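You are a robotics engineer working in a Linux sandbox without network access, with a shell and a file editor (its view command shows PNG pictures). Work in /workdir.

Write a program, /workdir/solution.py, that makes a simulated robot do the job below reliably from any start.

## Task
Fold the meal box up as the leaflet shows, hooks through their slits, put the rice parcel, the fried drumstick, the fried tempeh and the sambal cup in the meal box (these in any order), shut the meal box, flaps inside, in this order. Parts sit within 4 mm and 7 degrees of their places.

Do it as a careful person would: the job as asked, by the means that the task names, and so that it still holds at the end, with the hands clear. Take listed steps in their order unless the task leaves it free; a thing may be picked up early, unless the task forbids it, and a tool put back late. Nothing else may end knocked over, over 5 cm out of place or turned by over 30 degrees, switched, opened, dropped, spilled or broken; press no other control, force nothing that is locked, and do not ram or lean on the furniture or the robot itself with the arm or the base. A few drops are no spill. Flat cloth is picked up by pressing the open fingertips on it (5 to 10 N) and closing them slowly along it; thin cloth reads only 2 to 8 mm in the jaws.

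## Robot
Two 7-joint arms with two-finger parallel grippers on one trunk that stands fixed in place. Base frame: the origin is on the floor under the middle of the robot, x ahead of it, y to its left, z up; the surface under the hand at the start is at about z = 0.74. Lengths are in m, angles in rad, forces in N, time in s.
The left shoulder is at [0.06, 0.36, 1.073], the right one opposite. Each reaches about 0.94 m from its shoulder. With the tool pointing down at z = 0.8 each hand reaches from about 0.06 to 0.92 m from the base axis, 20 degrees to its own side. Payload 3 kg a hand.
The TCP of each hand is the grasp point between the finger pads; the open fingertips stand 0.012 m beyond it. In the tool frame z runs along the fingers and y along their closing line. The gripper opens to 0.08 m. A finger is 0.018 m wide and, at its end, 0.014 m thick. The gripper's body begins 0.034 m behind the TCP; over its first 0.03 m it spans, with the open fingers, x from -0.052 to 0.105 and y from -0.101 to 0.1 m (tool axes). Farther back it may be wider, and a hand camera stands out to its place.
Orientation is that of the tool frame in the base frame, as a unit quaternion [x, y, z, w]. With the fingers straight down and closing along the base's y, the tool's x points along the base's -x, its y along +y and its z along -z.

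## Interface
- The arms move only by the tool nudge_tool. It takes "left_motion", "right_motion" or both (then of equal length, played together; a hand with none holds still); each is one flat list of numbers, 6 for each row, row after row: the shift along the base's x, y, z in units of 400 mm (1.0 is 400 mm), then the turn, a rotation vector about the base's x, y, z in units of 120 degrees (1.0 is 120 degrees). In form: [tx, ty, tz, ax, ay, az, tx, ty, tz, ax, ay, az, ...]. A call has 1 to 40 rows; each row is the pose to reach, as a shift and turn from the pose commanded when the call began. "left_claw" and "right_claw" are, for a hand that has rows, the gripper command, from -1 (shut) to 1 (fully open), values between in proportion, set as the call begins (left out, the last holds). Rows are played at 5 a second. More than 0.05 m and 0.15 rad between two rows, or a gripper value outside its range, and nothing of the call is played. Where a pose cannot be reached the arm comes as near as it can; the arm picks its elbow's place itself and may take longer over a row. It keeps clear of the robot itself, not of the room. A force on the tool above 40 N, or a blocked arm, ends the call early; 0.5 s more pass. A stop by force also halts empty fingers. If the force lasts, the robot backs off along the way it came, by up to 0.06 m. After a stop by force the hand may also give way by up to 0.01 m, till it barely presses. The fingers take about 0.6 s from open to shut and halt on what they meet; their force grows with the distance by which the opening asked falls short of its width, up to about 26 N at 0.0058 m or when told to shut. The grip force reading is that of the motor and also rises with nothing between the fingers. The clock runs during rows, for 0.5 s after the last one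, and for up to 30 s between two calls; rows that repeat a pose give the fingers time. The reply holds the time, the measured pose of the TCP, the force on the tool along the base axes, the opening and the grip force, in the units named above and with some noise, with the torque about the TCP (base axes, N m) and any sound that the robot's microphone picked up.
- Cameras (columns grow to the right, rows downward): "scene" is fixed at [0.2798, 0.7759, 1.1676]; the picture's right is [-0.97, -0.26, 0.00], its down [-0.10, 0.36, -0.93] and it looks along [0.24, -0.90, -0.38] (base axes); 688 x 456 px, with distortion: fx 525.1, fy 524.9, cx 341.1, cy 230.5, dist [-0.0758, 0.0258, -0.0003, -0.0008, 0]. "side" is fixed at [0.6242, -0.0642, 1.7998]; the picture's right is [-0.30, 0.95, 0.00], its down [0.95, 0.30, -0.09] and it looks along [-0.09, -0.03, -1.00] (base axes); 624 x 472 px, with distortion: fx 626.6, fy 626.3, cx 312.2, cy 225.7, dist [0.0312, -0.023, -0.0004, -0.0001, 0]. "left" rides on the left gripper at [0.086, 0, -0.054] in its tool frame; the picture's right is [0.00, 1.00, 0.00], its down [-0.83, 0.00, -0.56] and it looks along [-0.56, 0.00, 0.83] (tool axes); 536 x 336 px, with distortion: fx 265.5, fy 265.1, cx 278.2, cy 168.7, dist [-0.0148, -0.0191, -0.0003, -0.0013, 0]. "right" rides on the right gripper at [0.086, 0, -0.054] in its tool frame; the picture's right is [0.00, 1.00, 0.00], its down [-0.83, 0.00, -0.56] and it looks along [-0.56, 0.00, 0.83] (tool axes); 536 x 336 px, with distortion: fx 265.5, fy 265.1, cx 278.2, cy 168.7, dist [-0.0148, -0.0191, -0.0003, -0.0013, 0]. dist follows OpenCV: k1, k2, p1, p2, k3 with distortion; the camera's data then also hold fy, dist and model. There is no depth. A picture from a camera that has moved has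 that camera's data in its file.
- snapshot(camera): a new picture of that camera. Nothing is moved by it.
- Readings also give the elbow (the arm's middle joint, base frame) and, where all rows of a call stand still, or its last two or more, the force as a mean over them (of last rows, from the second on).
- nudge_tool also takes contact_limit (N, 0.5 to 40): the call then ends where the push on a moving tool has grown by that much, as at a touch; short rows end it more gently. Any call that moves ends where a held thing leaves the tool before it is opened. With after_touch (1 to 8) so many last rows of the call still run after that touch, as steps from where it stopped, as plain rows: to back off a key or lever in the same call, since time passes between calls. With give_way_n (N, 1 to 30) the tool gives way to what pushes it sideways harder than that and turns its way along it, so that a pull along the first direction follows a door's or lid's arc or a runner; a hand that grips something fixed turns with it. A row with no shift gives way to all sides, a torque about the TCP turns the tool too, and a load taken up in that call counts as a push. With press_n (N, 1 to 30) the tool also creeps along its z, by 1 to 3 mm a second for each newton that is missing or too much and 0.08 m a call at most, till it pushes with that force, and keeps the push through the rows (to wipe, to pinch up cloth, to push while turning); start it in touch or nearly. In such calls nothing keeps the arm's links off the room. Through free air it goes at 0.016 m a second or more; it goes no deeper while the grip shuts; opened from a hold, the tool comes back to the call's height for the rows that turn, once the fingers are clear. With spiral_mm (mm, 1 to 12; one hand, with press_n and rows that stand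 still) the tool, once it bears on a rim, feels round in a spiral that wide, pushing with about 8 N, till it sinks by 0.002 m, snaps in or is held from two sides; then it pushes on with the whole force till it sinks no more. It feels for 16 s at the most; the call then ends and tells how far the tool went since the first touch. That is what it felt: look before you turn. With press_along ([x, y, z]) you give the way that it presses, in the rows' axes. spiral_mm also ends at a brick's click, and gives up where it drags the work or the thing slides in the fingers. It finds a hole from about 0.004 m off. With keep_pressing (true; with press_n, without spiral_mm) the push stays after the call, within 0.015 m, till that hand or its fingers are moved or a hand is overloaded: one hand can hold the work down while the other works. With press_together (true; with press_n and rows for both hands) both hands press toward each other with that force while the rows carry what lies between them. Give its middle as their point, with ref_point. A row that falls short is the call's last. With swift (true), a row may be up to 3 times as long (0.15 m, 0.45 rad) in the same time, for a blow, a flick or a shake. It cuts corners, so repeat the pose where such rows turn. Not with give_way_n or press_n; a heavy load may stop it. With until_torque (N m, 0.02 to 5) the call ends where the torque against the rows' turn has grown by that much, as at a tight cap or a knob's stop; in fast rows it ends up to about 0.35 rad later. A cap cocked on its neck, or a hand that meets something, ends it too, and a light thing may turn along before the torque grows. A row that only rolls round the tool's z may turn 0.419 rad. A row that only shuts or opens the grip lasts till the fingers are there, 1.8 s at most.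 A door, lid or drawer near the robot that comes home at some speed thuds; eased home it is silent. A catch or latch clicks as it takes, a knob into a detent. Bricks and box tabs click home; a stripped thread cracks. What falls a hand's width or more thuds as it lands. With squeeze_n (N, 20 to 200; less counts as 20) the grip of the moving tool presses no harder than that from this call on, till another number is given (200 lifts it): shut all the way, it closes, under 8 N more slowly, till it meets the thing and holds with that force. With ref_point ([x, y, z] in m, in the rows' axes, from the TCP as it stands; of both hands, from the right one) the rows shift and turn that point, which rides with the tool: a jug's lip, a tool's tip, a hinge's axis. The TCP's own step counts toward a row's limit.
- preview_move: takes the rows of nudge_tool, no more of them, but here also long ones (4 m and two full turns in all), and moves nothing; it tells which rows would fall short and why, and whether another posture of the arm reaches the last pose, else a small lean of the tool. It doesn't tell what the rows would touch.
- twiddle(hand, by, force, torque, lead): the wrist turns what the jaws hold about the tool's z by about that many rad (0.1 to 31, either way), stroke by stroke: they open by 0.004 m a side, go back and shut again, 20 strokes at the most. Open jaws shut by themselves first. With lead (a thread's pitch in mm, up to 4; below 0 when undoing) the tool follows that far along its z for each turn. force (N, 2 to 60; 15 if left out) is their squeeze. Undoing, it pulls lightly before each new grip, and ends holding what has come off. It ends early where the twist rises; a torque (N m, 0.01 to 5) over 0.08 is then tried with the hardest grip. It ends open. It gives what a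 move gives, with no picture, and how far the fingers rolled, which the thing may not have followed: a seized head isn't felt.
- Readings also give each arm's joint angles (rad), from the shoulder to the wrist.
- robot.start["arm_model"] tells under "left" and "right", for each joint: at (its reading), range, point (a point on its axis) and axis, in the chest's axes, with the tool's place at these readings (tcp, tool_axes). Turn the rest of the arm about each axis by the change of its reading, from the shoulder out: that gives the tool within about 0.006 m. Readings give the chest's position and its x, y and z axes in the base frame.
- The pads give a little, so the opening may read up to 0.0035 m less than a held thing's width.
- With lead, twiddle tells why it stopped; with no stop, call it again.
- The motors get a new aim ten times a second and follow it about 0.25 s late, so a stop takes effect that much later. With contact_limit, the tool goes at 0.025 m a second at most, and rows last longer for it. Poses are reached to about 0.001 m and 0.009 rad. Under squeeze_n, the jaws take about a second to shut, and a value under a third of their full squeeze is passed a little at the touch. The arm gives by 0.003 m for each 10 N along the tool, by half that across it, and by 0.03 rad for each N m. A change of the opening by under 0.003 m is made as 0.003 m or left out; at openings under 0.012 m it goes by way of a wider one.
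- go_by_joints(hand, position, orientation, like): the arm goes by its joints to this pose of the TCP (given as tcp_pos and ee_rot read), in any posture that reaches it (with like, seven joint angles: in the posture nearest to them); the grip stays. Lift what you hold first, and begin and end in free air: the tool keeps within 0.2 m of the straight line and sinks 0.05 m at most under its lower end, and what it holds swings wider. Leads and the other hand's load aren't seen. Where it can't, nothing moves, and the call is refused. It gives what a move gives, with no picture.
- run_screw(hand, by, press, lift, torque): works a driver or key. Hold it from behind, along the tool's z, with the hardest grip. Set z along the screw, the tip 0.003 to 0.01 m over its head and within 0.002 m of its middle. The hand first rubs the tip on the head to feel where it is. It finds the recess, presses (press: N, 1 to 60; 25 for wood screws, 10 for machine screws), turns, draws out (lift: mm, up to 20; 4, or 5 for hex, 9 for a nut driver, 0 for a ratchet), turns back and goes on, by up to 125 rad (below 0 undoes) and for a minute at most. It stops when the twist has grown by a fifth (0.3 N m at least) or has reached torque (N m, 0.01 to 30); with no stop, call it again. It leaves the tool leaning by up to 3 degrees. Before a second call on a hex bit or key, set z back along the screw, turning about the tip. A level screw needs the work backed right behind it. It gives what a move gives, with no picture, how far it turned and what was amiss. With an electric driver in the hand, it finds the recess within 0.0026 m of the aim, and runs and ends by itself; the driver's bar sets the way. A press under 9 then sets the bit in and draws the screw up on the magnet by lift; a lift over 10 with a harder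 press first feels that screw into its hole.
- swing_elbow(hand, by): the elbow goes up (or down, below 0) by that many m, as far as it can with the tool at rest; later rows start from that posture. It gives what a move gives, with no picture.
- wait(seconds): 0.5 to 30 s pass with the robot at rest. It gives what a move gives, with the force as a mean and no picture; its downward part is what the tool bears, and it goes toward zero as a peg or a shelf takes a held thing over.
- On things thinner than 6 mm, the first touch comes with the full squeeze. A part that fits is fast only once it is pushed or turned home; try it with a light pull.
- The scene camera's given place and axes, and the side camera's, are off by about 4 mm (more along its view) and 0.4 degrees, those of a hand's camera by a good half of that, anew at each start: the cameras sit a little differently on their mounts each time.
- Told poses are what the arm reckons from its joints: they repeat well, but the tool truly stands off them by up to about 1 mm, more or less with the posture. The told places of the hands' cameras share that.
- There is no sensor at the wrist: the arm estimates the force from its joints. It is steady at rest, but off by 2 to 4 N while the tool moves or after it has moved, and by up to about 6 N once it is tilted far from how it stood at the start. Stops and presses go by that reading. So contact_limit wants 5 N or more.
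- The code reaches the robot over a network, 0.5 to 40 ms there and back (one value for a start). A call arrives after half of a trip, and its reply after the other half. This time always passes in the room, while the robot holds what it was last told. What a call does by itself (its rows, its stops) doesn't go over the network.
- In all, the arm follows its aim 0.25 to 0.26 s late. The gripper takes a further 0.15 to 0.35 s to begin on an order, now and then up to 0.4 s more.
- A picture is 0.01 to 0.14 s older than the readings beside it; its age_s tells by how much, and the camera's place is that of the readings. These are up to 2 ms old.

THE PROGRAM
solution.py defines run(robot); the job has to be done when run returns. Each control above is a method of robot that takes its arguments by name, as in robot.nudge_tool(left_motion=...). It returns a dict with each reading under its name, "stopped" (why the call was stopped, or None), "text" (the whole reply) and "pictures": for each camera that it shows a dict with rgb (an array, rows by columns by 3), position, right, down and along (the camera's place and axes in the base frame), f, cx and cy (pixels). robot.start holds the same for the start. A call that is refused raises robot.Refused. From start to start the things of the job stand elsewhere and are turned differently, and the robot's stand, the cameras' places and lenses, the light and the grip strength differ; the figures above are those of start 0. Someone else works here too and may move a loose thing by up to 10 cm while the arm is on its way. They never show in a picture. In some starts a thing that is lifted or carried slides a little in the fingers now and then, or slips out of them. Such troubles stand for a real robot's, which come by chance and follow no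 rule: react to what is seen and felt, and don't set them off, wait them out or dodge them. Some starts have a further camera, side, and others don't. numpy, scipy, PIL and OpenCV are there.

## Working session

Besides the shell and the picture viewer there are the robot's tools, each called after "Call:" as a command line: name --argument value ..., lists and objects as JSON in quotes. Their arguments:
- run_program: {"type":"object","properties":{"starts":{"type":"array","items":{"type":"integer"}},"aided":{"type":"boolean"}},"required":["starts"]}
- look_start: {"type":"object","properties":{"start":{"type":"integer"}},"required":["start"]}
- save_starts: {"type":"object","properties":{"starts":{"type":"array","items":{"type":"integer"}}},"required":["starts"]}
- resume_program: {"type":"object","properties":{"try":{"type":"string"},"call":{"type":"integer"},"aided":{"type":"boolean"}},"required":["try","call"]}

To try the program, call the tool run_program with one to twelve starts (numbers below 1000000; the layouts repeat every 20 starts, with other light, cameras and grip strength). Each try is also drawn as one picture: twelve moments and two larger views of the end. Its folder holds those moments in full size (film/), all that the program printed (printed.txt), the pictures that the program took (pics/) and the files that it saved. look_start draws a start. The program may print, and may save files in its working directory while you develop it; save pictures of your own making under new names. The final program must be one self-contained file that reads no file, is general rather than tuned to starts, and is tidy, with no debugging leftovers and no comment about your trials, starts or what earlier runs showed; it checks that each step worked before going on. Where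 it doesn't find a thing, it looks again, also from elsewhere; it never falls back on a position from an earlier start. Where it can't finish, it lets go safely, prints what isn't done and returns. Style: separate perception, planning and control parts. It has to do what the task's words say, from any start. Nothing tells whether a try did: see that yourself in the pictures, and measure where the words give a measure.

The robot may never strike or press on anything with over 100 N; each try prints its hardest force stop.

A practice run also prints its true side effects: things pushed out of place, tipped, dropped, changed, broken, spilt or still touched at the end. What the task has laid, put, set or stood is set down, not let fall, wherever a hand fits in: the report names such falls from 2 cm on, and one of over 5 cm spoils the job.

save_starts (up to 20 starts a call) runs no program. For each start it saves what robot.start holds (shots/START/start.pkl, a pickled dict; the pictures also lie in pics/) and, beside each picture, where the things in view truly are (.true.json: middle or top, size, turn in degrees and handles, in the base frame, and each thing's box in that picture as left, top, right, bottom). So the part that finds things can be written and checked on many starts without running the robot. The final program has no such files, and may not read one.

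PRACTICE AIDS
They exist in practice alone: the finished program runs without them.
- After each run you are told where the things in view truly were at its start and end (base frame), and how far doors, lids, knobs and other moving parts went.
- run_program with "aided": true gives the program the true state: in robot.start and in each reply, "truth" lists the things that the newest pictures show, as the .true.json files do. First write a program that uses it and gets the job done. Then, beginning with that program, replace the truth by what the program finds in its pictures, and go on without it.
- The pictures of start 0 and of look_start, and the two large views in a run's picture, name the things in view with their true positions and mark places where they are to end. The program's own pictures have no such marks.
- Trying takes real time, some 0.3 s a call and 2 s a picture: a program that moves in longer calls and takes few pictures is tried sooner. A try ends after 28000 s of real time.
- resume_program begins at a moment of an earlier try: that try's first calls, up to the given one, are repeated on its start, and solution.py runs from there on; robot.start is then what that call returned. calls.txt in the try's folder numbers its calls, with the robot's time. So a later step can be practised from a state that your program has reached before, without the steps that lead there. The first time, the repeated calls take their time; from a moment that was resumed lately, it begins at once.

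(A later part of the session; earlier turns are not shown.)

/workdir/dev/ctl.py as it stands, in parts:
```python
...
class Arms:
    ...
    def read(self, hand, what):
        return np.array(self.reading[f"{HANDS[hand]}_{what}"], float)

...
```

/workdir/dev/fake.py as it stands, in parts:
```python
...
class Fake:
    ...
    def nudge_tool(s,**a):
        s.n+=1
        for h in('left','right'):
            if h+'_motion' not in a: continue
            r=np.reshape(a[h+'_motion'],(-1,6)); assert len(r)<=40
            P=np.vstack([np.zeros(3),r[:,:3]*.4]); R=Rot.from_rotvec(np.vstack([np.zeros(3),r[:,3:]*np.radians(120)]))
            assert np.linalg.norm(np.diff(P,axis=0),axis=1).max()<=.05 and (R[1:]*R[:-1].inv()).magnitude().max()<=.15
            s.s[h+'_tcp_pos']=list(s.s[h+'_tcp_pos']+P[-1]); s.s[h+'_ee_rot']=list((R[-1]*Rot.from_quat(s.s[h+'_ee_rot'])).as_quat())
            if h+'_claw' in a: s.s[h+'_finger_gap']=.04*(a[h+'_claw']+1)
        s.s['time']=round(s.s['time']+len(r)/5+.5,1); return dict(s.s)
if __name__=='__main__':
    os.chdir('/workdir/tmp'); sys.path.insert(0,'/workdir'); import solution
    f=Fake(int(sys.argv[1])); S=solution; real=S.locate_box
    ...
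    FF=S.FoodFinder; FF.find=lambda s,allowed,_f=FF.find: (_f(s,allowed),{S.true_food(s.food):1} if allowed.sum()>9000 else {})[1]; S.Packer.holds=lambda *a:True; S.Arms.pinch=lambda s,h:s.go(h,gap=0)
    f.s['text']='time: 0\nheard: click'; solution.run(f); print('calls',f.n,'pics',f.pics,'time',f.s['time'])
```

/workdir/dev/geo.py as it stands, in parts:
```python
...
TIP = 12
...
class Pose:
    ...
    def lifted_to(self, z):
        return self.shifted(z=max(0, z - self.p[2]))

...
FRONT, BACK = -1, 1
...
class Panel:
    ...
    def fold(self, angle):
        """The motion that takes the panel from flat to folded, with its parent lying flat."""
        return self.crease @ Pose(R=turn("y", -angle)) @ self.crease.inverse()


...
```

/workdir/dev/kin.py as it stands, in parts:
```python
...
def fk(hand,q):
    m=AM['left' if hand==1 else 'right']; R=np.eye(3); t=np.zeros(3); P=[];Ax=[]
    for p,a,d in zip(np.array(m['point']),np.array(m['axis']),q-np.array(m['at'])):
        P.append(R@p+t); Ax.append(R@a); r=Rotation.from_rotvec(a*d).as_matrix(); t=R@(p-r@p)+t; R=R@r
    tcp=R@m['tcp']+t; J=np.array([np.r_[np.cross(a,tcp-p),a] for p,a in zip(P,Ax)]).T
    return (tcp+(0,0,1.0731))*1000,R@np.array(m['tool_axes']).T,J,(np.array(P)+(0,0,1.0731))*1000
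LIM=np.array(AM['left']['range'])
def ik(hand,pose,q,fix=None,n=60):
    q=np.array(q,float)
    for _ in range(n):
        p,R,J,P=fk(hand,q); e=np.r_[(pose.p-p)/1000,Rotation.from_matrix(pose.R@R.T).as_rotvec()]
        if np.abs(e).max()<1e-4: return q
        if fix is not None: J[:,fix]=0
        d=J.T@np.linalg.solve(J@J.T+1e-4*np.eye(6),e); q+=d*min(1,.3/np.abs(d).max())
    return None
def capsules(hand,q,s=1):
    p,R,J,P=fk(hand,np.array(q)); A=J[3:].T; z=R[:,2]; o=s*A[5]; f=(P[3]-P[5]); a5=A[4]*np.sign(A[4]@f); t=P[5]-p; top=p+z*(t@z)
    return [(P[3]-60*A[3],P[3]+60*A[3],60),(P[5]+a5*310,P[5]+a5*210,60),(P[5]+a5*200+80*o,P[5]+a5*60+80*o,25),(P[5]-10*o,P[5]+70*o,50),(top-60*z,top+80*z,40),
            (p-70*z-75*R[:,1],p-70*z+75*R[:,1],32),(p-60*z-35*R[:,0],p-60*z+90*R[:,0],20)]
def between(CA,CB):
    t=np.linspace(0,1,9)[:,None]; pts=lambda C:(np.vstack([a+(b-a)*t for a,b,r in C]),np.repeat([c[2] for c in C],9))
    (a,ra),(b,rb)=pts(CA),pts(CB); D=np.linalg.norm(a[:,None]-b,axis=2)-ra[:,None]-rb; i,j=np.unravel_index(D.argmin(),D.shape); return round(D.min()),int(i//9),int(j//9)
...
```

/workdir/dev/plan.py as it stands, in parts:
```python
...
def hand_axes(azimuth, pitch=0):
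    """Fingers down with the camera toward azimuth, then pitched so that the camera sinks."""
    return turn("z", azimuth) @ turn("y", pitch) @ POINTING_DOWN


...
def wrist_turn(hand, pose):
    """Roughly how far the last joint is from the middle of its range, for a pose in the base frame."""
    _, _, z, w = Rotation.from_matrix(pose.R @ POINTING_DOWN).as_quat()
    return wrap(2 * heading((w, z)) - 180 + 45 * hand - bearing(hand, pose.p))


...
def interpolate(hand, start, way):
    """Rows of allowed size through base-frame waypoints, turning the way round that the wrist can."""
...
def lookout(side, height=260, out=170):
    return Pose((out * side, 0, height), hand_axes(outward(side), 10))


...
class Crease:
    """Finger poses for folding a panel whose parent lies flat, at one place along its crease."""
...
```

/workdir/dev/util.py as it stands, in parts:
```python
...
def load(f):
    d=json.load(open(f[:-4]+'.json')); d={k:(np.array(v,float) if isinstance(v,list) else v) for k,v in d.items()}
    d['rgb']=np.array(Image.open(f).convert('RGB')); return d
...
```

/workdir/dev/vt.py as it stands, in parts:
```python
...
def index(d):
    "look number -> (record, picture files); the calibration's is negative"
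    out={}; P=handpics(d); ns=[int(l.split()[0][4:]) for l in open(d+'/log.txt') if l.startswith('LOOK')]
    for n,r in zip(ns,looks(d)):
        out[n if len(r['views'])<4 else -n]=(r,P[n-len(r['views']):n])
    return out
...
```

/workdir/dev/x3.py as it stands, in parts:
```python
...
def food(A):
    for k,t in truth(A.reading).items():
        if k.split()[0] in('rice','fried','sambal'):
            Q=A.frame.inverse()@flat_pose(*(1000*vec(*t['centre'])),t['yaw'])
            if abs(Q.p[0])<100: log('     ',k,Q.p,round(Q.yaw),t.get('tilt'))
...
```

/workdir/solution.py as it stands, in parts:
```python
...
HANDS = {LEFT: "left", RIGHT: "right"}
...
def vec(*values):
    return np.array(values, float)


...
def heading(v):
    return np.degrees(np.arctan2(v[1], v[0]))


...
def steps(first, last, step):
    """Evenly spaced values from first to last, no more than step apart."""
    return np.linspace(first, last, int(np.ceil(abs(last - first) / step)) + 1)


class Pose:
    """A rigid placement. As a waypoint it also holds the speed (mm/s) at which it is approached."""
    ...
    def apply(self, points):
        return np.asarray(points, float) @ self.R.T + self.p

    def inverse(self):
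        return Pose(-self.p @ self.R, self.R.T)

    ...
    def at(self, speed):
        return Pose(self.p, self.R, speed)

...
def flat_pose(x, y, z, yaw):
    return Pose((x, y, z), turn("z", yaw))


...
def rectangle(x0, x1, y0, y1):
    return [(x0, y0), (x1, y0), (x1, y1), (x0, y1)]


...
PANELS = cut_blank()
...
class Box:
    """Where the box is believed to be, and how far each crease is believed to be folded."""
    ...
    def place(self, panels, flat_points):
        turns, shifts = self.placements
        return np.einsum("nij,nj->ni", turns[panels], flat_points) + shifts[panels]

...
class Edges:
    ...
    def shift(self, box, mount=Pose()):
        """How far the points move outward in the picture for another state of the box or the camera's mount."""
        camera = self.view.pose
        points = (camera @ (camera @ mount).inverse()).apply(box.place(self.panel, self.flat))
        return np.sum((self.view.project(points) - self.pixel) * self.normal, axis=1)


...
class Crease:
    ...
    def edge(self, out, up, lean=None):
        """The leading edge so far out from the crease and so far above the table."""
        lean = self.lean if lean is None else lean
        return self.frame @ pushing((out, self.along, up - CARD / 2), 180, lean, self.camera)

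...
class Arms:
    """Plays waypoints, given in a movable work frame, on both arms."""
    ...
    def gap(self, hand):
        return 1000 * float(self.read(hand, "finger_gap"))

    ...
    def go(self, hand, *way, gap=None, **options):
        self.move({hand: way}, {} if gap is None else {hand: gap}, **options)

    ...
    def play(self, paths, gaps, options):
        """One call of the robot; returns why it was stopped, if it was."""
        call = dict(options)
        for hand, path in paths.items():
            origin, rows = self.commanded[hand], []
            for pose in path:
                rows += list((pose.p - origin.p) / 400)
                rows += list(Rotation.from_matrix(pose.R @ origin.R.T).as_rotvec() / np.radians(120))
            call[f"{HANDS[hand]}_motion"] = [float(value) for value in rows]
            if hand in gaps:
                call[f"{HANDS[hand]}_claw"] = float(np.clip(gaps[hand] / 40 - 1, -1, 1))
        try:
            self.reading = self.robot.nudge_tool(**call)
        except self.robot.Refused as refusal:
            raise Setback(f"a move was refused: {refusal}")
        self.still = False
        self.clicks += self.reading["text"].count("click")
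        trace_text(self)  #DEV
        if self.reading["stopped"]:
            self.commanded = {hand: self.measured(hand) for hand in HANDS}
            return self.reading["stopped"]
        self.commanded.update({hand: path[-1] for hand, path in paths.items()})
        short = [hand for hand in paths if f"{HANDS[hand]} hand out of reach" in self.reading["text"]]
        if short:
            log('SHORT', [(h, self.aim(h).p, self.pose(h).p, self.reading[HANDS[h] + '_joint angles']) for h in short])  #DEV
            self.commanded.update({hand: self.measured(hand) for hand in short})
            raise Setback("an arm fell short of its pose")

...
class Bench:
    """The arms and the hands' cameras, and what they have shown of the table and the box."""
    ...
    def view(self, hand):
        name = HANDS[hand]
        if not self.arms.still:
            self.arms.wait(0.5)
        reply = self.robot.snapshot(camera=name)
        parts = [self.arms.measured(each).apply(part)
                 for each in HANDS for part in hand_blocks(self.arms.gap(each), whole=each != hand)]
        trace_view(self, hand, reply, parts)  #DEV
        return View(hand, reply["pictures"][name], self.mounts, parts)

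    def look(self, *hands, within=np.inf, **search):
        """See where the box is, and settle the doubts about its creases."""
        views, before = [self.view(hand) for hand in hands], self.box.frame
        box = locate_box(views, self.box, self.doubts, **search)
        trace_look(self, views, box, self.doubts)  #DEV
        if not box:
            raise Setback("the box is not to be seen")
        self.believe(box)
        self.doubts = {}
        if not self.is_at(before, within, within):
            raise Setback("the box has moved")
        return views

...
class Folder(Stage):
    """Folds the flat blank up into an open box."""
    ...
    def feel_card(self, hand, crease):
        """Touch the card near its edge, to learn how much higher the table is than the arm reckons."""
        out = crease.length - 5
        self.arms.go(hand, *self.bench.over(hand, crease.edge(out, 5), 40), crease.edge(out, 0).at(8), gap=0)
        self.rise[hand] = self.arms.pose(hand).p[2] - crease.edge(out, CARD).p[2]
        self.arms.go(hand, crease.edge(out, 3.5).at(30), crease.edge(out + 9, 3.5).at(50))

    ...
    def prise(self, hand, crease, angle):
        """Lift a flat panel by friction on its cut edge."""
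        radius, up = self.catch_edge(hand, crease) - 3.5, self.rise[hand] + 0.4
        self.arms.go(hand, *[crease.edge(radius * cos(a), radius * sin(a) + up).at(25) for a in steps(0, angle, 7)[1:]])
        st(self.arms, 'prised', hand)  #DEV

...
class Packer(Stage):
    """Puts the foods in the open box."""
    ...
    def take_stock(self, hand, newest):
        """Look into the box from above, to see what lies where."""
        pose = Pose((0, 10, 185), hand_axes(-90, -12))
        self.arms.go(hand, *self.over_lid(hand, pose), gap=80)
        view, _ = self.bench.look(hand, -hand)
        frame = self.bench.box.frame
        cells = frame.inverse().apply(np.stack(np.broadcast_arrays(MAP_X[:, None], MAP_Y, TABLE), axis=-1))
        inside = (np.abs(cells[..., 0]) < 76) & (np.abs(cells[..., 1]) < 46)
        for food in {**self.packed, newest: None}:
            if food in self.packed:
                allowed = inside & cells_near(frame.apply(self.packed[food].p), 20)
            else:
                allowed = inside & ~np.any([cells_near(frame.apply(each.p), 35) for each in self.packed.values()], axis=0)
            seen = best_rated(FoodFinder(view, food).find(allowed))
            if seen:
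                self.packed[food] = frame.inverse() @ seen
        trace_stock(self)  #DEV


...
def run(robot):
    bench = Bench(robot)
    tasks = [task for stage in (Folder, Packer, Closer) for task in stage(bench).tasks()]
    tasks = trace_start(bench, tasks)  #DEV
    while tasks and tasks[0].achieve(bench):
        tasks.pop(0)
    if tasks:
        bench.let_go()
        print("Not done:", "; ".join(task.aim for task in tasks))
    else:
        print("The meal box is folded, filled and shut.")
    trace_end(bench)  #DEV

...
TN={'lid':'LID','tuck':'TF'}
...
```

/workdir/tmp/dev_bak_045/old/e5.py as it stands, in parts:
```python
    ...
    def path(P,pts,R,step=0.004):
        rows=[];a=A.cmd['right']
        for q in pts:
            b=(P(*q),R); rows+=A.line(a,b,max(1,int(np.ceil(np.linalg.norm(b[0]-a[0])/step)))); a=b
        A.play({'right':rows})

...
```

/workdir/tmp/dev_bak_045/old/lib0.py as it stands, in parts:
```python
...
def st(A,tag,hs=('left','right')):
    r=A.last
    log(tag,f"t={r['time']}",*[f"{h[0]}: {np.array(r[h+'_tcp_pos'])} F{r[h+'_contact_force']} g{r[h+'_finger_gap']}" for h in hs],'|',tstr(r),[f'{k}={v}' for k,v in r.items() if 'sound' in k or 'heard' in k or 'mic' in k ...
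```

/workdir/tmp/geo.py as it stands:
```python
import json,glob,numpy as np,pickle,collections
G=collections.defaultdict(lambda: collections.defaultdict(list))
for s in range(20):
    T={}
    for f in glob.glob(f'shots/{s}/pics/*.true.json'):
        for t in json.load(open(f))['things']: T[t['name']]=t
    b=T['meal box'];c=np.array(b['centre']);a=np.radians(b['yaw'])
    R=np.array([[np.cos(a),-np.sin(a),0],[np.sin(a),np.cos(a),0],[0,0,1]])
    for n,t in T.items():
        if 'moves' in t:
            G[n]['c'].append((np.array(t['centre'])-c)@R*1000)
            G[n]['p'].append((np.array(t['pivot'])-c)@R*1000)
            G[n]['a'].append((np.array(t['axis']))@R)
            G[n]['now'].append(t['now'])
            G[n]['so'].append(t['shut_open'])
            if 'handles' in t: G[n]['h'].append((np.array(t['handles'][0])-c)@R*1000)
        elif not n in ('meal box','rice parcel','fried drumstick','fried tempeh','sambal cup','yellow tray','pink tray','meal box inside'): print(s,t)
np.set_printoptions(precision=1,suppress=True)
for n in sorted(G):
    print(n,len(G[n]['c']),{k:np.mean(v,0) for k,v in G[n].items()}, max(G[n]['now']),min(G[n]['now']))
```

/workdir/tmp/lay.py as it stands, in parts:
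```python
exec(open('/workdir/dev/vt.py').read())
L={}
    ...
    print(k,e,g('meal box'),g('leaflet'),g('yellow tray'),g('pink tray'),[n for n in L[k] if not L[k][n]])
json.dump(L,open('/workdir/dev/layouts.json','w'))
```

```bash
cd /workdir && cat > dev/ksim.py <<'E'
"""ksim.py [-v] [-b] layouts... : the whole flow with ideal vision and min-norm IK; reports kinematic trouble"""
import sys,os,json,numpy as np,collections
sys.path[:0]=['/workdir','/workdir/dev']; os.chdir('/workdir/tmp')
import solution as S, kin
from solution import Pose,vec,Rotation,HANDS,flat_pose,cv2,ndimage
from scipy.spatial import ConvexHull
LAY=json.load(open('/workdir/dev/layouts.json'))
def slab(rows): return np.array([(x,y,12-h) for h,x0,x1,y0,y1 in rows for x in(x0,x1) for y in(y0,y1)],float)
BODY={k:ConvexHull(v).equations for k,v in dict(palm=slab([(45.5,-16,16,-95,95),(52,-19.5,19.5,-98,98),(60,-21,21,-101,101),(100,-29,29,-101,101),(115,-31,31,-85,85)]),
  bulge=slab([(57.5,-52.5,0,-16,16),(92,-52.5,0,-16,16)]),cam=slab([(59,84,94,-13,13),(76,70,107,-13,13),(92,78,100,-13,13)]),rod=slab([(66,78,86,-7,7),(80,10,86,-7,7),(100,10,30,-7,7)])).items()}
def fill(o):
    return np.array([(x,y,.75) for x in S.steps(o[:,0].min(),o[:,0].max(),7) for y in S.steps(o[:,1].min(),o[:,1].max(),7) if cv2.pointPolygonTest(o.astype('f4'),(x,y),True)>-.5])
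PTS=[fill(p.outline) for p in S.PANELS.values()]; PN=np.concatenate([[i]*len(p) for i,p in enumerate(PTS)]); PTS=np.vstack(PTS)
class Fake:
    class Refused(Exception): pass
    def __init__(s):
        s.q={1:vec(0.197,-0.182,0.101,2.361,0.023,0.96,0.283),-1:vec(0.117,-0.415,0.131,2.52,0.061,1.033,0.206)}
        s.P={h:Pose(*kin.fk(h,s.q[h])[:2]) for h in HANDS}; s.gap={1:80,-1:80}; s.t=0; s.task=0; s.W={}; s.C={h:kin.capsules(h,s.q[h]) for h in HANDS}; s.B=None
        for p in s.P.values(): p.R=Rotation.from_matrix(p.R).as_matrix()
    def r(s):
        o=dict(time=round(s.t,1),text='time: 0\nheard: click',stopped=None)
        for h,n in HANDS.items(): o.update({n+'_tcp_pos':s.P[h].p/1000,n+'_ee_rot':Rotation.from_matrix(s.P[h].R).as_quat(),n+'_finger_gap':s.gap[h]/1000,n+'_joint angles':s.q[h].round(3).tolist(),n+'_elbow':[0,0,0],n+'_contact_force':[0,0,0],n+'_grasp_force':0})
        return o
    def note(s,k,v,info=''):
        if v<s.W.get((s.task,k),(9e9,))[0]: s.W[s.task,k]=v,f'{info} t{s.t:.0f}'
    def wait(s,seconds): s.t+=seconds; return s.r()
    def go_by_joints(s,hand,like,position,orientation):
        h=1 if hand=='left' else -1; s.P[h]=Pose(1000*vec(*position),Rotation.from_quat(orientation).as_matrix()); q=kin.ik(h,s.P[h],like); s.q[h]=s.q[h] if q is None else q; s.t+=2; return s.r()
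    def nudge_tool(s,**a):
        rows={h:np.reshape(a[n+'_motion'],(-1,6)) for h,n in HANDS.items() if n+'_motion' in a}; P0=dict(s.P)
        for h in rows: s.gap[h]=40*(a.get(HANDS[h]+'_claw',s.gap[h]/40-1)+1)
        for i in range(len(next(iter(rows.values())))):
            s.t+=.2
            for h,r in rows.items():
                n=HANDS[h][0]; was=s.P[h]; P=s.P[h]=Pose(P0[h].p+400*r[i,:3],Rotation.from_rotvec(r[i,3:]*np.radians(120)).as_matrix()@P0[h].R)
                q=kin.ik(h,P,s.q[h])
                if q is None: s.note(n+'reach',-1,P.p.round()); continue
                d=np.abs(q-s.q[h]); s.note(n+'jump',.5-d.max(),f'q{d.argmax()+1}'); s.q[h]=q
                m=np.minimum(q-kin.LIM[:,0],kin.LIM[:,1]-q); s.note(n+'lim',m.min()-.12,f'q{m.argmin()+1}={q[m.argmin()]:.2f}')
                s.C[h]=kin.capsules(h,q); el=(s.C[h][0][0]+s.C[h][0][1])/2; s.note(n+'elbow',np.hypot(*el[:2])-200,el.round())
                if '-b' in sys.argv and s.B and P.p[2]<740+230:
                    W=s.B.box.place(PN,PTS); L=P.inverse().apply(W); at=s.B.box.frame.inverse().apply(P.p).round()
                    D={k:(L@E[:,:3].T+E[:,3]).max(1) for k,E in BODY.items()}
                    if np.linalg.norm(P.p-was.p)>22: D['fing']=np.max([np.abs(L[:,0])-10,np.abs(np.abs(L[:,1])-s.gap[h]/2-10)-10,np.abs(L[:,2]+11)-23],0)-3
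                    for k in(2,3,4):
                        p0,p1,rr=s.C[h][k]; t=np.clip((W-p0)@(p1-p0)/np.sum((p1-p0)**2),0,1); D[f'link{k+3}']=np.linalg.norm(W-p0-t[:,None]*(p1-p0),axis=1)-rr
                    for k,d in D.items(): s.note(n+k,d.min()-.5,f'{S.TN.get(list(S.PANELS)[PN[d.argmin()]])}{at}')
            d=kin.between(s.C[1],s.C[-1]); s.note('arms',d[0]-(10 if d[1]==d[2]==6 else 27),d)
        s.t+=.5; return s.r()
def simulate(k,shift=(0,0,0)):
    L=LAY[str(k)]; f=Fake(); xy=lambda n:1000*vec(*L[n]['centre'][:2]); S.ALL.clear()
    T=Table0.__new__(Table0); T.edge=int(50*round((L['edge']-345)/50)+340); taken=np.zeros((400,800),np.uint8); taken[S.MAP_X>T.edge+315]=1
    for a,b,w in((S.RICE,S.CUP,65),(S.DRUMSTICK,S.TEMPEH,70)):
        c=flat_pose(*(.6*xy(a.name)+.4*xy(b.name)),0,S.heading(xy(b.name)-xy(a.name))).apply([(*p,0) for p in S.rectangle(-100,100,-w,w)])
        cv2.fillConvexPoly(taken,((c[:,1::-1]-(-800,200))/2).astype(np.int32),1)
    T.room=2*(ndimage.distance_transform_edt(1-taken)-ndimage.distance_transform_edt(taken)); S.Table=lambda v:T
    first=[flat_pose(*xy('meal box'),740,L['meal box']['yaw'])]
    S.locate_box=lambda v,b,*a,**k:S.Box(first.pop(),b.angles) if first else b
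    S.folding_place=lambda t:(lambda p:flat_pose(*(p.p+(*shift[:2],0)),p.yaw+shift[2]))(fp0(t))
    class Finder:
        def __init__(s,view,food): s.food=food
        def find(s,allowed): t=L[s.food.name]; return {flat_pose(*xy(s.food.name),744,t['yaw']+90*(s.food is S.TEMPEH)+180*(s.food is S.DRUMSTICK)):1} if allowed.sum()>9000 else {}
    S.FoodFinder=Finder; where={}
    def tt(task,B,attempt): f.task=S.ALL.index(task); f.B=B; where[f.task]=B.box.frame.p[:2].round(),attempt+1
    S.trace_task=tt; S.run(f)
    print(f'L{k} e{T.edge} at {where.get(2,[0])[0]} slides {where.get(1,(0,0))[1]} t{f.t:.0f}')
    for t in sorted({t for t,_ in f.W}):
        bad=[f'{k} {v:.2f} {i}' for (tk,k),(v,i) in f.W.items() if tk==t and v<0]
        if bad and (not ONLY or t in ONLY): print('   ',t,'; '.join(bad))
    return f
Table0,fp0=S.Table,S.folding_place; ONLY=[int(x) for a in sys.argv if a[:2]=='T=' for x in a[2:].split(',')]
for n in('trace_look','trace_view','trace_stock','trace_end','st','log','ferr'): setattr(S,n,lambda *a:None)
S.print=lambda *a,**k: None if k or 'is folded' in a[0] else print(*a)
S.Bench.view=lambda s,h:collections.namedtuple('V','hand')(h); S.fit_box=lambda v,b,*a,**k:b; S.agreement=lambda v,b:1
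ce=S.Folder.catch_edge; S.Folder.catch_edge=lambda s,h,c:(s.arms.go(h,c.edge(c.length+4,3).at(100),c.edge(c.length-2,1).at(8)),c.length)[1]
S.Folder.loosen_wall=lambda s,h,c:(s.feel_card(h,c),s.prise(h,c,42),s.arms.go(h,c.edge(64,36).at(100)))
S.Packer.holds=lambda *a:True; S.Arms.pinch=lambda s,h:s.go(h,gap=0)
if __name__=='__main__':
    sh=[eval(a[2:]) for a in sys.argv if a[:2]=='S='] or [(0,0,0)]
    for k in [int(a) for a in sys.argv[1:] if a.isdigit()] or range(20):
        for s_ in sh: simulate(k,s_)
E
time python3 dev/ksim.py -b 2; time python3 dev/ksim.py 9 11 15 7 12
```

```text
L2 e440 at [545. -15.] slides 2 t577
    2 rjump -0.00 q5 t97
    11 arms -2.00 (25, 4, 3) t243
    13 lbulge -5.52 RWG[117.  35.  38.] t314; rlim -0.11 q6=-0.56 t310; relbow -140.83 [ -14.  -58. 1172.] t310; rpalm -25.83 LWG[-87.  51.  89.] t318; rbulge -15.00 LWG[-87.  69.  89.] t318; rcam -12.00 LID[-87.   8.  74.] t319; rrod -6.00 LID[-87.  15.  79.] t319; rlink7 -11.50 TF[-87.  51.  89.] t318
    14 rpalm -25.74 LID[57. 73. 61.] t349; rbulge -15.40 LID[-79.  42.  61.] t346; rrod -7.34 LWG[-56.  71.  61.] t347; rlink7 -37.30 TF[73. 56. 61.] t349
    15 rbulge -10.43 TF[ -5.   8. 151.] t387
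    16 lbulge -10.43 TF[-19.   8. 151.] t433
    17 lbulge -2.18 TF[  1.  -0. 151.] t478
    20 lpalm -26.60 TF[ -0. -24. 115.] t537; lfing -8.31 TF[ -0.  37. 203.] t540
    21 arms -18.00 (9, 5, 5) t568; lpalm -7.75 LID[-90. -10.  97.] t553; lbulge -3.51 TF[-94. -10.  97.] t552; rpalm -25.56 LID[ 19. -19.  78.] t568; rbulge -11.85 TF[ 19. -36.  98.] t565; rrod -3.08 TF[ 19. -14.  82.] t567; rfing -9.34 TF[ 19. -48. 165.] t556; rlink7 -8.79 TF[ 19. -27.  72.] t573
L9 e340 at [470.  -5.] slides 1 t548
    13 rlim -0.89 q7=2.85 t275
    21 arms -18.00 (9, 5, 5) t539
L11 e340 at [ 470. -140.] slides 2 t596
    2 arms -9.00 (18, 4, 5) t74; rlim -0.06 q4=2.98 t101
    6 rjump -0.24 q5 t176
    7 rjump -0.52 q5 t191; rlim -0.21 q4=3.13 t191
    8 rlim -0.02 q4=2.94 t205
    10 arms -21.00 (6, 4, 3) t227
    11 arms -42.00 (-15, 4, 3) t248
    13 arms -7.00 (20, 4, 3) t299; rjump -0.41 q5 t324; rlim -1.07 q7=3.03 t316
    18 rlim -0.03 q4=2.94 t522
    21 arms -18.00 (9, 5, 5) t585
L15 e440 at [ 510. -160.] slides 2 t581
    7 rjump -0.10 q5 t184; rlim -0.13 q4=3.05 t184
    10 arms -22.00 (5, 4, 3) t224
    11 arms -43.00 (-16, 4, 3) t240
    13 arms -9.00 (18, 4, 3) t291; rjump -0.26 q3 t306; rlim -0.60 q6=-1.05 t307; relbow -109.99 [  78.  -44. 1155.] t307
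    19 lelbow -15.98 [ 154.  100. 1247.] t531
    21 lreach -1.00 [626. -98. 801.] t568
L7 e340 at [470.   0.] slides 2 t571
    13 rlim -0.89 q7=2.84 t305
    21 arms -18.00 (9, 5, 5) t562
L12 e440 at [535.  55.] slides 1 t540
    13 rlim -0.17 q7=2.13 t270; relbow -127.37 [ -25.  -68. 1193.] t276
    21 arms -18.00 (9, 5, 5) t531
real	0m9.388s
user	0m9.447s
sys	0m0.155s

real	0m23.794s
user	0m23.691s
sys	0m0.212s
```

```bash
cd /workdir && cat > tmp/k0.py <<'E'
import sys; sys.path.insert(0,'/workdir/dev')
from kin import *
exec(''.join(open('/workdir/dev/'+f).read()+'\n' for f in 'geo.py see.py plan.py'.split()))
np.set_printoptions(precision=2,suppress=True,linewidth=200)
Q0=vec(0.2,-0.2,0.3,2.4,0,0.96,0.28)
def follow(h,q,way):
    p,R=fk(h,q)[:2]; Q=[]
    for r in interpolate(h,Pose(p,Rotation.from_matrix(R).as_matrix()),way):
        q2=ik(h,r,q); q=q if q2 is None else q2; Q.append(q+(99 if q2 is None else 0))
    return np.array(Q)
def posture(h,pose,d):
    q=follow(h,Q0,[pose])[-1]
    for _ in range(6):
        i=(q[0]-q[2]-d)/2; i=np.clip(i,-.3,.3); q=ik(h,pose,q+vec(-i,0,i,0,0,0,0))
    return q
def margin(Q): m=np.minimum(Q-LIM[:,0],LIM[:,1]-Q).min(0); return round(float(m.min()),2),int(m.argmin())+1
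E
cat > tmp/k2.py <<'E'
exec(open('tmp/k0.py').read())
for X,Y in((470,-140),(510,-160),(470,0)):
    F=flat_pose(X,Y,740,90); print(X,Y)
    ql=posture(1,F@lookout(1,200),-.2)
    W={0:[capsules(1,q) for q in follow(1,ql,[F@Crease(('hook',1,1),76,18).edge(*a) for a in((6,40),(4,5))])[-2:]],
       56:[capsules(1,q) for q in follow(1,ql,[F@Crease(('wing',1),185,15).edge(*a) for a in((34,90),(34,-8),(8,10))])[-4:]]}
    for pitch,x in((0,60),(4,58),(10,52),(15,48)):
        o=f'  pitch {pitch:2d}'
        for d in(.3,-.2,-.7,-1.2,-1.8,-2.4):
            q=posture(-1,F@lookout(-1,200),d); o+=f' | {d}:'
            for y in(0,56):
                q=follow(-1,q,[F@Pose((-x,y,z),hand_axes(180,pitch)) for z in(110 if y==0 else 25,13)])[-1]
                o+=f' {min(between(w,capsules(-1,q))[0] for w in W[y]):3d}'
            o+=f' q6={q[5]:.1f}'
        print(o)
E
python3 tmp/k2.py
```

```text
470 -140
  pitch  0 | 0.3:  16  -6 q6=0.1 | -0.2:  38  19 q6=0.1 | -0.7:  57  43 q6=0.1 | -1.2:  59  62 q6=0.2 | -1.8:  59  69 q6=0.2 | -2.4: -63 -15 q6=0.3
  pitch  4 | 0.3:  -1 -20 q6=0.0 | -0.2:  23   1 q6=0.0 | -0.7:  47  27 q6=0.0 | -1.2:  66  52 q6=0.1 | -1.8:  73  70 q6=0.1 | -2.4: -57  -6 q6=0.4
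  pitch 10 | 0.3: -23 -11 q6=0.0 | -0.2:  -6 -17 q6=-0.0 | -0.7:  18  -3 q6=-0.0 | -1.2:  42  19 q6=-0.0 | -1.8:  64  44 q6=-0.0 | -2.4: -34   6 q6=0.4
  pitch 15 | 0.3: -16  16 q6=0.1 | -0.2: -16   5 q6=-0.0 | -0.7:  -3  -8 q6=-0.1 | -1.2:  18   0 q6=-0.1 | -1.8:  44  21 q6=-0.1 | -2.4: -16  16 q6=0.5
510 -160
  pitch  0 | 0.3:   1 -20 q6=0.1 | -0.2:  21   0 q6=0.1 | -0.7:  39  20 q6=0.2 | -1.2:  54  38 q6=0.2 | -1.8:  59  52 q6=0.3 | -2.4:  59  56 q6=0.3
  pitch  4 | 0.3:  -9 -25 q6=0.1 | -0.2:  11 -11 q6=0.1 | -0.7:  31   9 q6=0.1 | -1.2:  49  29 q6=0.1 | -1.8:  64  48 q6=0.2 | -2.4:  69  55 q6=0.2
  pitch 10 | 0.3: -22 -13 q6=0.1 | -0.2:  -8 -18 q6=0.1 | -0.7:  12  -8 q6=0.0 | -1.2:  32  10 q6=0.1 | -1.8:  52  31 q6=0.1 | -2.4:  61  41 q6=0.1
  pitch 15 | 0.3: -17  11 q6=0.2 | -0.2: -13  -1 q6=0.1 | -0.7:   0  -8 q6=0.0 | -1.2:  18   0 q6=0.0 | -1.8:  39  17 q6=0.0 | -2.4:  52  30 q6=0.0
470 0
  pitch  0 | 0.3:  48  29 q6=0.2 | -0.2:  59  49 q6=0.2 | -0.7:  59  66 q6=0.3 | -1.2:  59  69 q6=0.3 | -1.8:  59  69 q6=0.4 | -2.4: -33 -51 q6=0.5
  pitch  4 | 0.3:  44  23 q6=0.1 | -0.2:  64  46 q6=0.1 | -0.7:  73  66 q6=0.2 | -1.2:  73  71 q6=0.2 | -1.8:  73  71 q6=0.3 | -2.4: -31 -36 q6=0.4
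  pitch 10 | 0.3:  28   6 q6=0.1 | -0.2:  51  30 q6=0.0 | -0.7:  73  54 q6=0.1 | -1.2:  90  71 q6=0.1 | -1.8:  90  71 q6=0.1 | -2.4: -27 -14 q6=0.4
  pitch 15 | 0.3:  12  -4 q6=0.0 | -0.2:  35  14 q6=-0.0 | -0.7:  59  37 q6=-0.0 | -1.2:  81  60 q6=-0.0 | -1.8:  95  72 q6=-0.0 | -2.4: -17   5 q6=0.5
```

```bash
cd /workdir
cat > tmp/k3.py <<'E'
exec(open('tmp/k0.py').read())
def tip(h,a,dx,yaw,p0=-45):
    t=min(a/70,1); axes=hand_axes(90,p0)
    return flat_pose(0,170-dx*t,0,yaw*t)@Pose((0,-170,0))@PANELS["wall", BACK].fold(-a)@Pose(vec(87.5*h,-4,46)-axes@(0,0,TIP),axes)
for X,Y in((470,-140),(510,-160),(470,-60),(470,0),(555,0),(470,60),(535,60)):
    F=flat_pose(X,Y,740,90); print(X,Y); h=-1
    for dx in(0,70,140):
        o=f'  dx{dx:3d}'
        for yaw in(-20,0,15,30):
            o+=f' | {yaw}:'
            for d in(.3,-.7):
                q=posture(h,F@lookout(h,200),d); q=follow(h,q,[F@tip(h,0,0,0).lifted_to(130),F@tip(h,0,0,0)])[-1]
                Q=follow(h,q,[F@tip(h,a,dx,yaw) for a in steps(0,91.5,6)]); el=min(np.hypot(*fk(h,q)[3][3][:2]) for q in Q)
                m=margin(Q); o+=f' {m[0]:5.2f}q{m[1]} j{np.abs(np.diff(Q,axis=0)).max():.1f} e{el:3.0f}'
        print(o)
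E
python3 tmp/k3.py
```

```text
470 -140
  dx  0 | -20: -0.91q7 j0.7 e333 -0.90q7 j0.7 e340 | 0: -0.96q7 j0.9 e339 -0.92q7 j0.7 e351 | 15: -0.66q6 j0.7 e135 -0.93q7 j0.9 e367 | 30: -0.71q6 j0.3 e325 -0.74q7 j1.0 e372
  dx 70 | -20: -0.88q7 j0.6 e326 -0.82q7 j0.5 e356 | 0: -0.38q6 j0.5 e115 -0.87q7 j0.6 e370 | 15: -0.54q6 j0.3 e280 -0.80q7 j0.9 e391 | 30: -0.50q6 j0.2 e373 -0.62q6 j0.7 e284
  dx140 | -20:  0.00q6 j0.4 e 73 -0.76q7 j0.4 e363 | 0: -0.30q6 j0.3 e223 -0.81q7 j0.7 e387 | 15: -0.40q6 j0.2 e351 -0.48q6 j0.6 e238 | 30: -0.32q6 j0.2 e387 -0.43q6 j0.4 e350
510 -160
  dx  0 | -20: -0.92q7 j0.7 e334 -0.89q7 j0.6 e350 | 0: -0.48q6 j0.5 e144 -0.93q7 j0.9 e361 | 15: -0.66q6 j0.2 e328 -0.69q6 j0.8 e189 | 30: -0.58q6 j0.2 e365 -0.66q6 j0.4 e334
  dx 70 | -20: -0.04q6 j0.4 e 80 -0.84q7 j0.5 e353 | 0: -0.41q6 j0.2 e266 -0.43q6 j0.8 e148 | 15: -0.49q6 j0.2 e374 -0.53q6 j0.5 e279 | 30: -0.37q6 j0.2 e377 -0.46q6 j0.2 e383
  dx140 | -20:  0.00q6 j0.3 e165 -0.85q7 j0.6 e340 | 0: -0.30q6 j0.2 e326 -0.32q6 j0.4 e222 | 15: -0.32q6 j0.2 e388 -0.37q6 j0.3 e336 | 30: -0.19q6 j0.2 e390 -0.28q6 j0.2 e429
470 -60
  dx  0 | -20: -0.82q7 j0.5 e297 -0.81q7 j0.5 e317 | 0: -0.90q7 j0.6 e290 -0.82q7 j0.5 e324 | 15: -0.36q6 j0.5 e 55 -0.85q7 j0.6 e333 | 30: -0.53q6 j0.3 e176 -0.81q7 j0.9 e355
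  dx 70 | -20: -0.79q7 j0.5 e273 -0.74q7 j0.4 e324 | 0: -0.12q6 j0.4 e 52 -0.79q7 j0.5 e332 | 15: -0.33q6 j0.3 e150 -0.81q7 j0.7 e351 | 30: -0.42q6 j0.2 e286 -0.50q6 j0.8 e170
  dx140 | -20: -0.18q7 j0.3 e 61 -0.68q7 j0.3 e324 | 0: -0.08q6 j0.3 e124 -0.78q7 j0.6 e337 | 15: -0.26q6 j0.2 e243 -0.33q6 j0.8 e146 | 30: -0.28q6 j0.2 e354 -0.37q6 j0.6 e251
470 0
  dx  0 | -20: -0.74q7 j0.4 e258 -0.74q7 j0.4 e288 | 0: -0.90q7 j0.5 e221 -0.75q7 j0.4 e294 | 15: -0.16q6 j0.4 e 77 -0.80q7 j0.5 e301 | 30: -0.36q6 j0.3 e114 -0.79q7 j0.8 e308
  dx 70 | -20: -0.68q7 j0.3 e204 -0.67q7 j0.3 e291 | 0:  0.07q6 j0.3 e 66 -0.74q7 j0.4 e295 | 15: -0.16q6 j0.3 e 99 -0.80q7 j0.7 e314 | 30: -0.30q6 j0.2 e220 -0.38q6 j0.7 e113
  dx140 | -20: -0.14q7 j0.2 e 82 -0.60q7 j0.3 e288 | 0:  0.08q6 j0.3 e 91 -0.75q7 j0.5 e290 | 15: -0.12q6 j0.2 e184 -0.21q6 j0.7 e103 | 30: -0.20q6 j0.2 e297 -0.28q6 j0.5 e202
555 0
  dx  0 | -20:  0.16q7 j0.3 e 97 -0.67q7 j0.3 e255 | 0:  0.09q6 j0.2 e 77 -0.85q7 j0.8 e230 | 15: -0.17q6 j0.2 e168 -0.19q6 j0.4 e 72 | 30: -0.29q6 j0.2 e286 -0.30q6 j0.3 e184
  dx 70 | -20:  0.45q4 j0.2 e 74 -0.62q7 j0.3 e201 | 0:  0.08q6 j0.2 e132  0.03q6 j0.4 e 76 | 15: -0.12q6 j0.2 e240 -0.13q6 j0.3 e155 | 30: -0.17q6 j0.2 e326 -0.20q6 j0.2 e264
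  dx140 | -20:  0.46q6 j0.2 e106 -0.30q7 j0.2 e145 | 0:  0.12q6 j0.1 e193  0.10q6 j0.3 e149 | 15: -0.04q6 j0.2 e296 -0.05q6 j0.3 e229 | 30: -0.05q6 j0.2 e343 -0.07q6 j0.2 e330
470 60
  dx  0 | -20: -0.61q7 j0.3 e204 -0.66q7 j0.3 e253 | 0: -0.35q7 j0.3 e109 -0.68q7 j0.3 e255 | 15:  0.02q6 j0.3 e 87 -0.76q7 j0.5 e257 | 30: -0.19q6 j0.3 e 89 -0.77q7 j0.8 e280
  dx 70 | -20: -0.42q7 j0.3 e135 -0.58q7 j0.3 e252 | 0:  0.25q6 j0.3 e 75 -0.67q7 j0.3 e246 | 15:  0.00q6 j0.2 e 78 -0.79q7 j0.6 e254 | 30: -0.17q6 j0.2 e173 -0.24q6 j0.6 e 82
  dx140 | -20: -0.01q7 j0.2 e 91 -0.50q7 j0.2 e246 | 0:  0.24q6 j0.2 e 79 -0.72q7 j0.4 e221 | 15:  0.02q6 j0.2 e144 -0.09q6 j0.5 e 79 | 30: -0.10q6 j0.2 e249 -0.16q6 j0.4 e169
535 60
  dx  0 | -20: -0.05q7 j0.3 e111 -0.58q7 j0.3 e230 | 0:  0.27q6 j0.2 e 79 -0.77q7 j0.4 e194 | 15: -0.00q6 j0.2 e 93 -0.08q6 j0.5 e 50 | 30: -0.18q6 j0.2 e196 -0.21q6 j0.4 e104
  dx 70 | -20:  0.27q7 j0.2 e 78 -0.48q7 j0.3 e207 | 0:  0.24q6 j0.2 e 83 -0.19q7 j0.3 e 52 | 15:  0.01q6 j0.2 e160 -0.03q6 j0.3 e 95 | 30: -0.11q6 j0.2 e267 -0.13q6 j0.3 e188
  dx140 | -20:  0.48q7 j0.2 e 88 -0.31q7 j0.2 e181 | 0:  0.25q6 j0.2 e136  0.19q7 j0.3 e115 | 15:  0.06q6 j0.2 e223  0.04q6 j0.3 e171 | 30: -0.01q6 j0.2 e323 -0.03q6 j0.2 e264
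```

```bash
cd /workdir && cat > tmp/k3.py <<'E'
exec(open('tmp/k0.py').read())
def tip(h,a,p0=45):
    axes=hand_axes(-90,p0)
    return PANELS["wall", BACK].fold(-a)@Pose(vec(87.5*h,-4,46)-axes@(0,0,TIP),axes)
for X,Y in((470,-140),(470,-60),(470,0),(570,-60),(570,0),(470,60),(560,60),(470,140),(540,160)):
    F=flat_pose(X,Y,740,90); h=-1; o=f'{X} {Y:4d} wt{wrist_turn(h,F@tip(h,0)):.0f}'
    for d in(-.2,-.7,-1.2,-1.7):
        q=posture(h,F@lookout(h,200),d); Q1=follow(h,q,[F@tip(h,0).lifted_to(130),F@tip(h,0)])
        Q=follow(h,Q1[-1],[F@tip(h,a) for a in steps(0,91.5,4)]); Q2=follow(h,Q[-1],[F@tip(h,a) for a in steps(91.5,0,4)]); el=min(np.hypot(*fk(h,q)[3][3][:2]) for q in Q)
        m=margin(np.vstack([Q1,Q,Q2])); low=min(min(a[2],b[2])-r for q in(Q[0],Q[-1]) for a,b,r in capsules(h,q)[:5])-740; far=max(max(a[0],b[0])+r for a,b,r in capsules(h,Q[0]))-X
        o+=f' | {d}: {m[0]:5.2f}q{m[1]} j{np.abs(np.diff(Q,axis=0)).max():.2f} e{el:3.0f} z{low:.0f} f{far:.0f}'
    print(o)
print(Q[0],Q[-1])
E
python3 tmp/k3.py
```

```text
470 -140 wt118 | -0.2:  0.10q4 j0.60 e340 z104 f241 | -0.7:  0.10q4 j0.55 e346 z104 f241 | -1.2:  0.10q4 j0.49 e352 z104 f241 | -1.7:  0.10q4 j0.45 e358 z104 f241
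470  -60 wt108 | -0.2:  0.24q4 j0.40 e303 z104 f241 | -0.7:  0.23q4 j0.37 e317 z104 f241 | -1.2:  0.23q4 j0.33 e329 z104 f241 | -1.7:  0.22q4 j0.29 e340 z104 f241
470    0 wt102 | -0.2:  0.36q4 j0.31 e272 z104 f241 | -0.7:  0.35q4 j0.28 e294 z104 f241 | -1.2:  0.34q4 j0.25 e310 z104 f241 | -1.7:  0.34q4 j0.23 e326 z104 f241
570  -60 wt113 | -0.2:  0.48q5 j0.65 e304 z104 f241 | -0.7:  0.47q4 j0.34 e343 z104 f241 | -1.2:  0.45q4 j0.27 e376 z104 f241 | -1.7:  0.43q4 j0.22 e412 z104 f241
570    0 wt107 | -0.2:  0.58q4 j0.33 e280 z104 f241 | -0.7:  0.56q4 j0.25 e330 z104 f241 | -1.2:  0.54q4 j0.20 e368 z104 f241 | -1.7:  0.49q2 j0.16 e411 z104 f241
470   60 wt97 | -0.2:  0.49q4 j0.24 e246 z104 f241 | -0.7:  0.48q4 j0.21 e274 z104 f241 | -1.2:  0.47q4 j0.19 e296 z104 f241 | -1.7:  0.47q4 j0.17 e315 z104 f241
560   60 wt102 | -0.2:  0.63q2 j0.24 e269 z104 f241 | -0.7:  0.56q2 j0.20 e317 z104 f241 | -1.2:  0.49q2 j0.16 e359 z104 f241 | -1.7:  0.40q2 j0.13 e405 z104 f241
470  140 wt91 | -0.2:  0.67q4 j0.17 e228 z104 f241 | -0.7:  0.66q2 j0.15 e263 z104 f241 | -1.2:  0.57q2 j0.13 e296 z104 f241 | -1.7:  0.47q2 j0.11 e333 z104 f241
540  160 wt94 | -0.2:  0.43q2 j0.19 e255 z104 f241 | -0.7:  0.37q2 j0.18 e303 z104 f241 | -1.2:  0.30q2 j0.18 e349 z104 f241 | -1.7:  0.24q2 j0.18 e391 z104 f241
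[ 0.15  1.49  1.08  0.83 -0.56  1.79 -2.27] [ 0.16  0.7   0.84  2.23 -1.92  1.05 -0.74]
```

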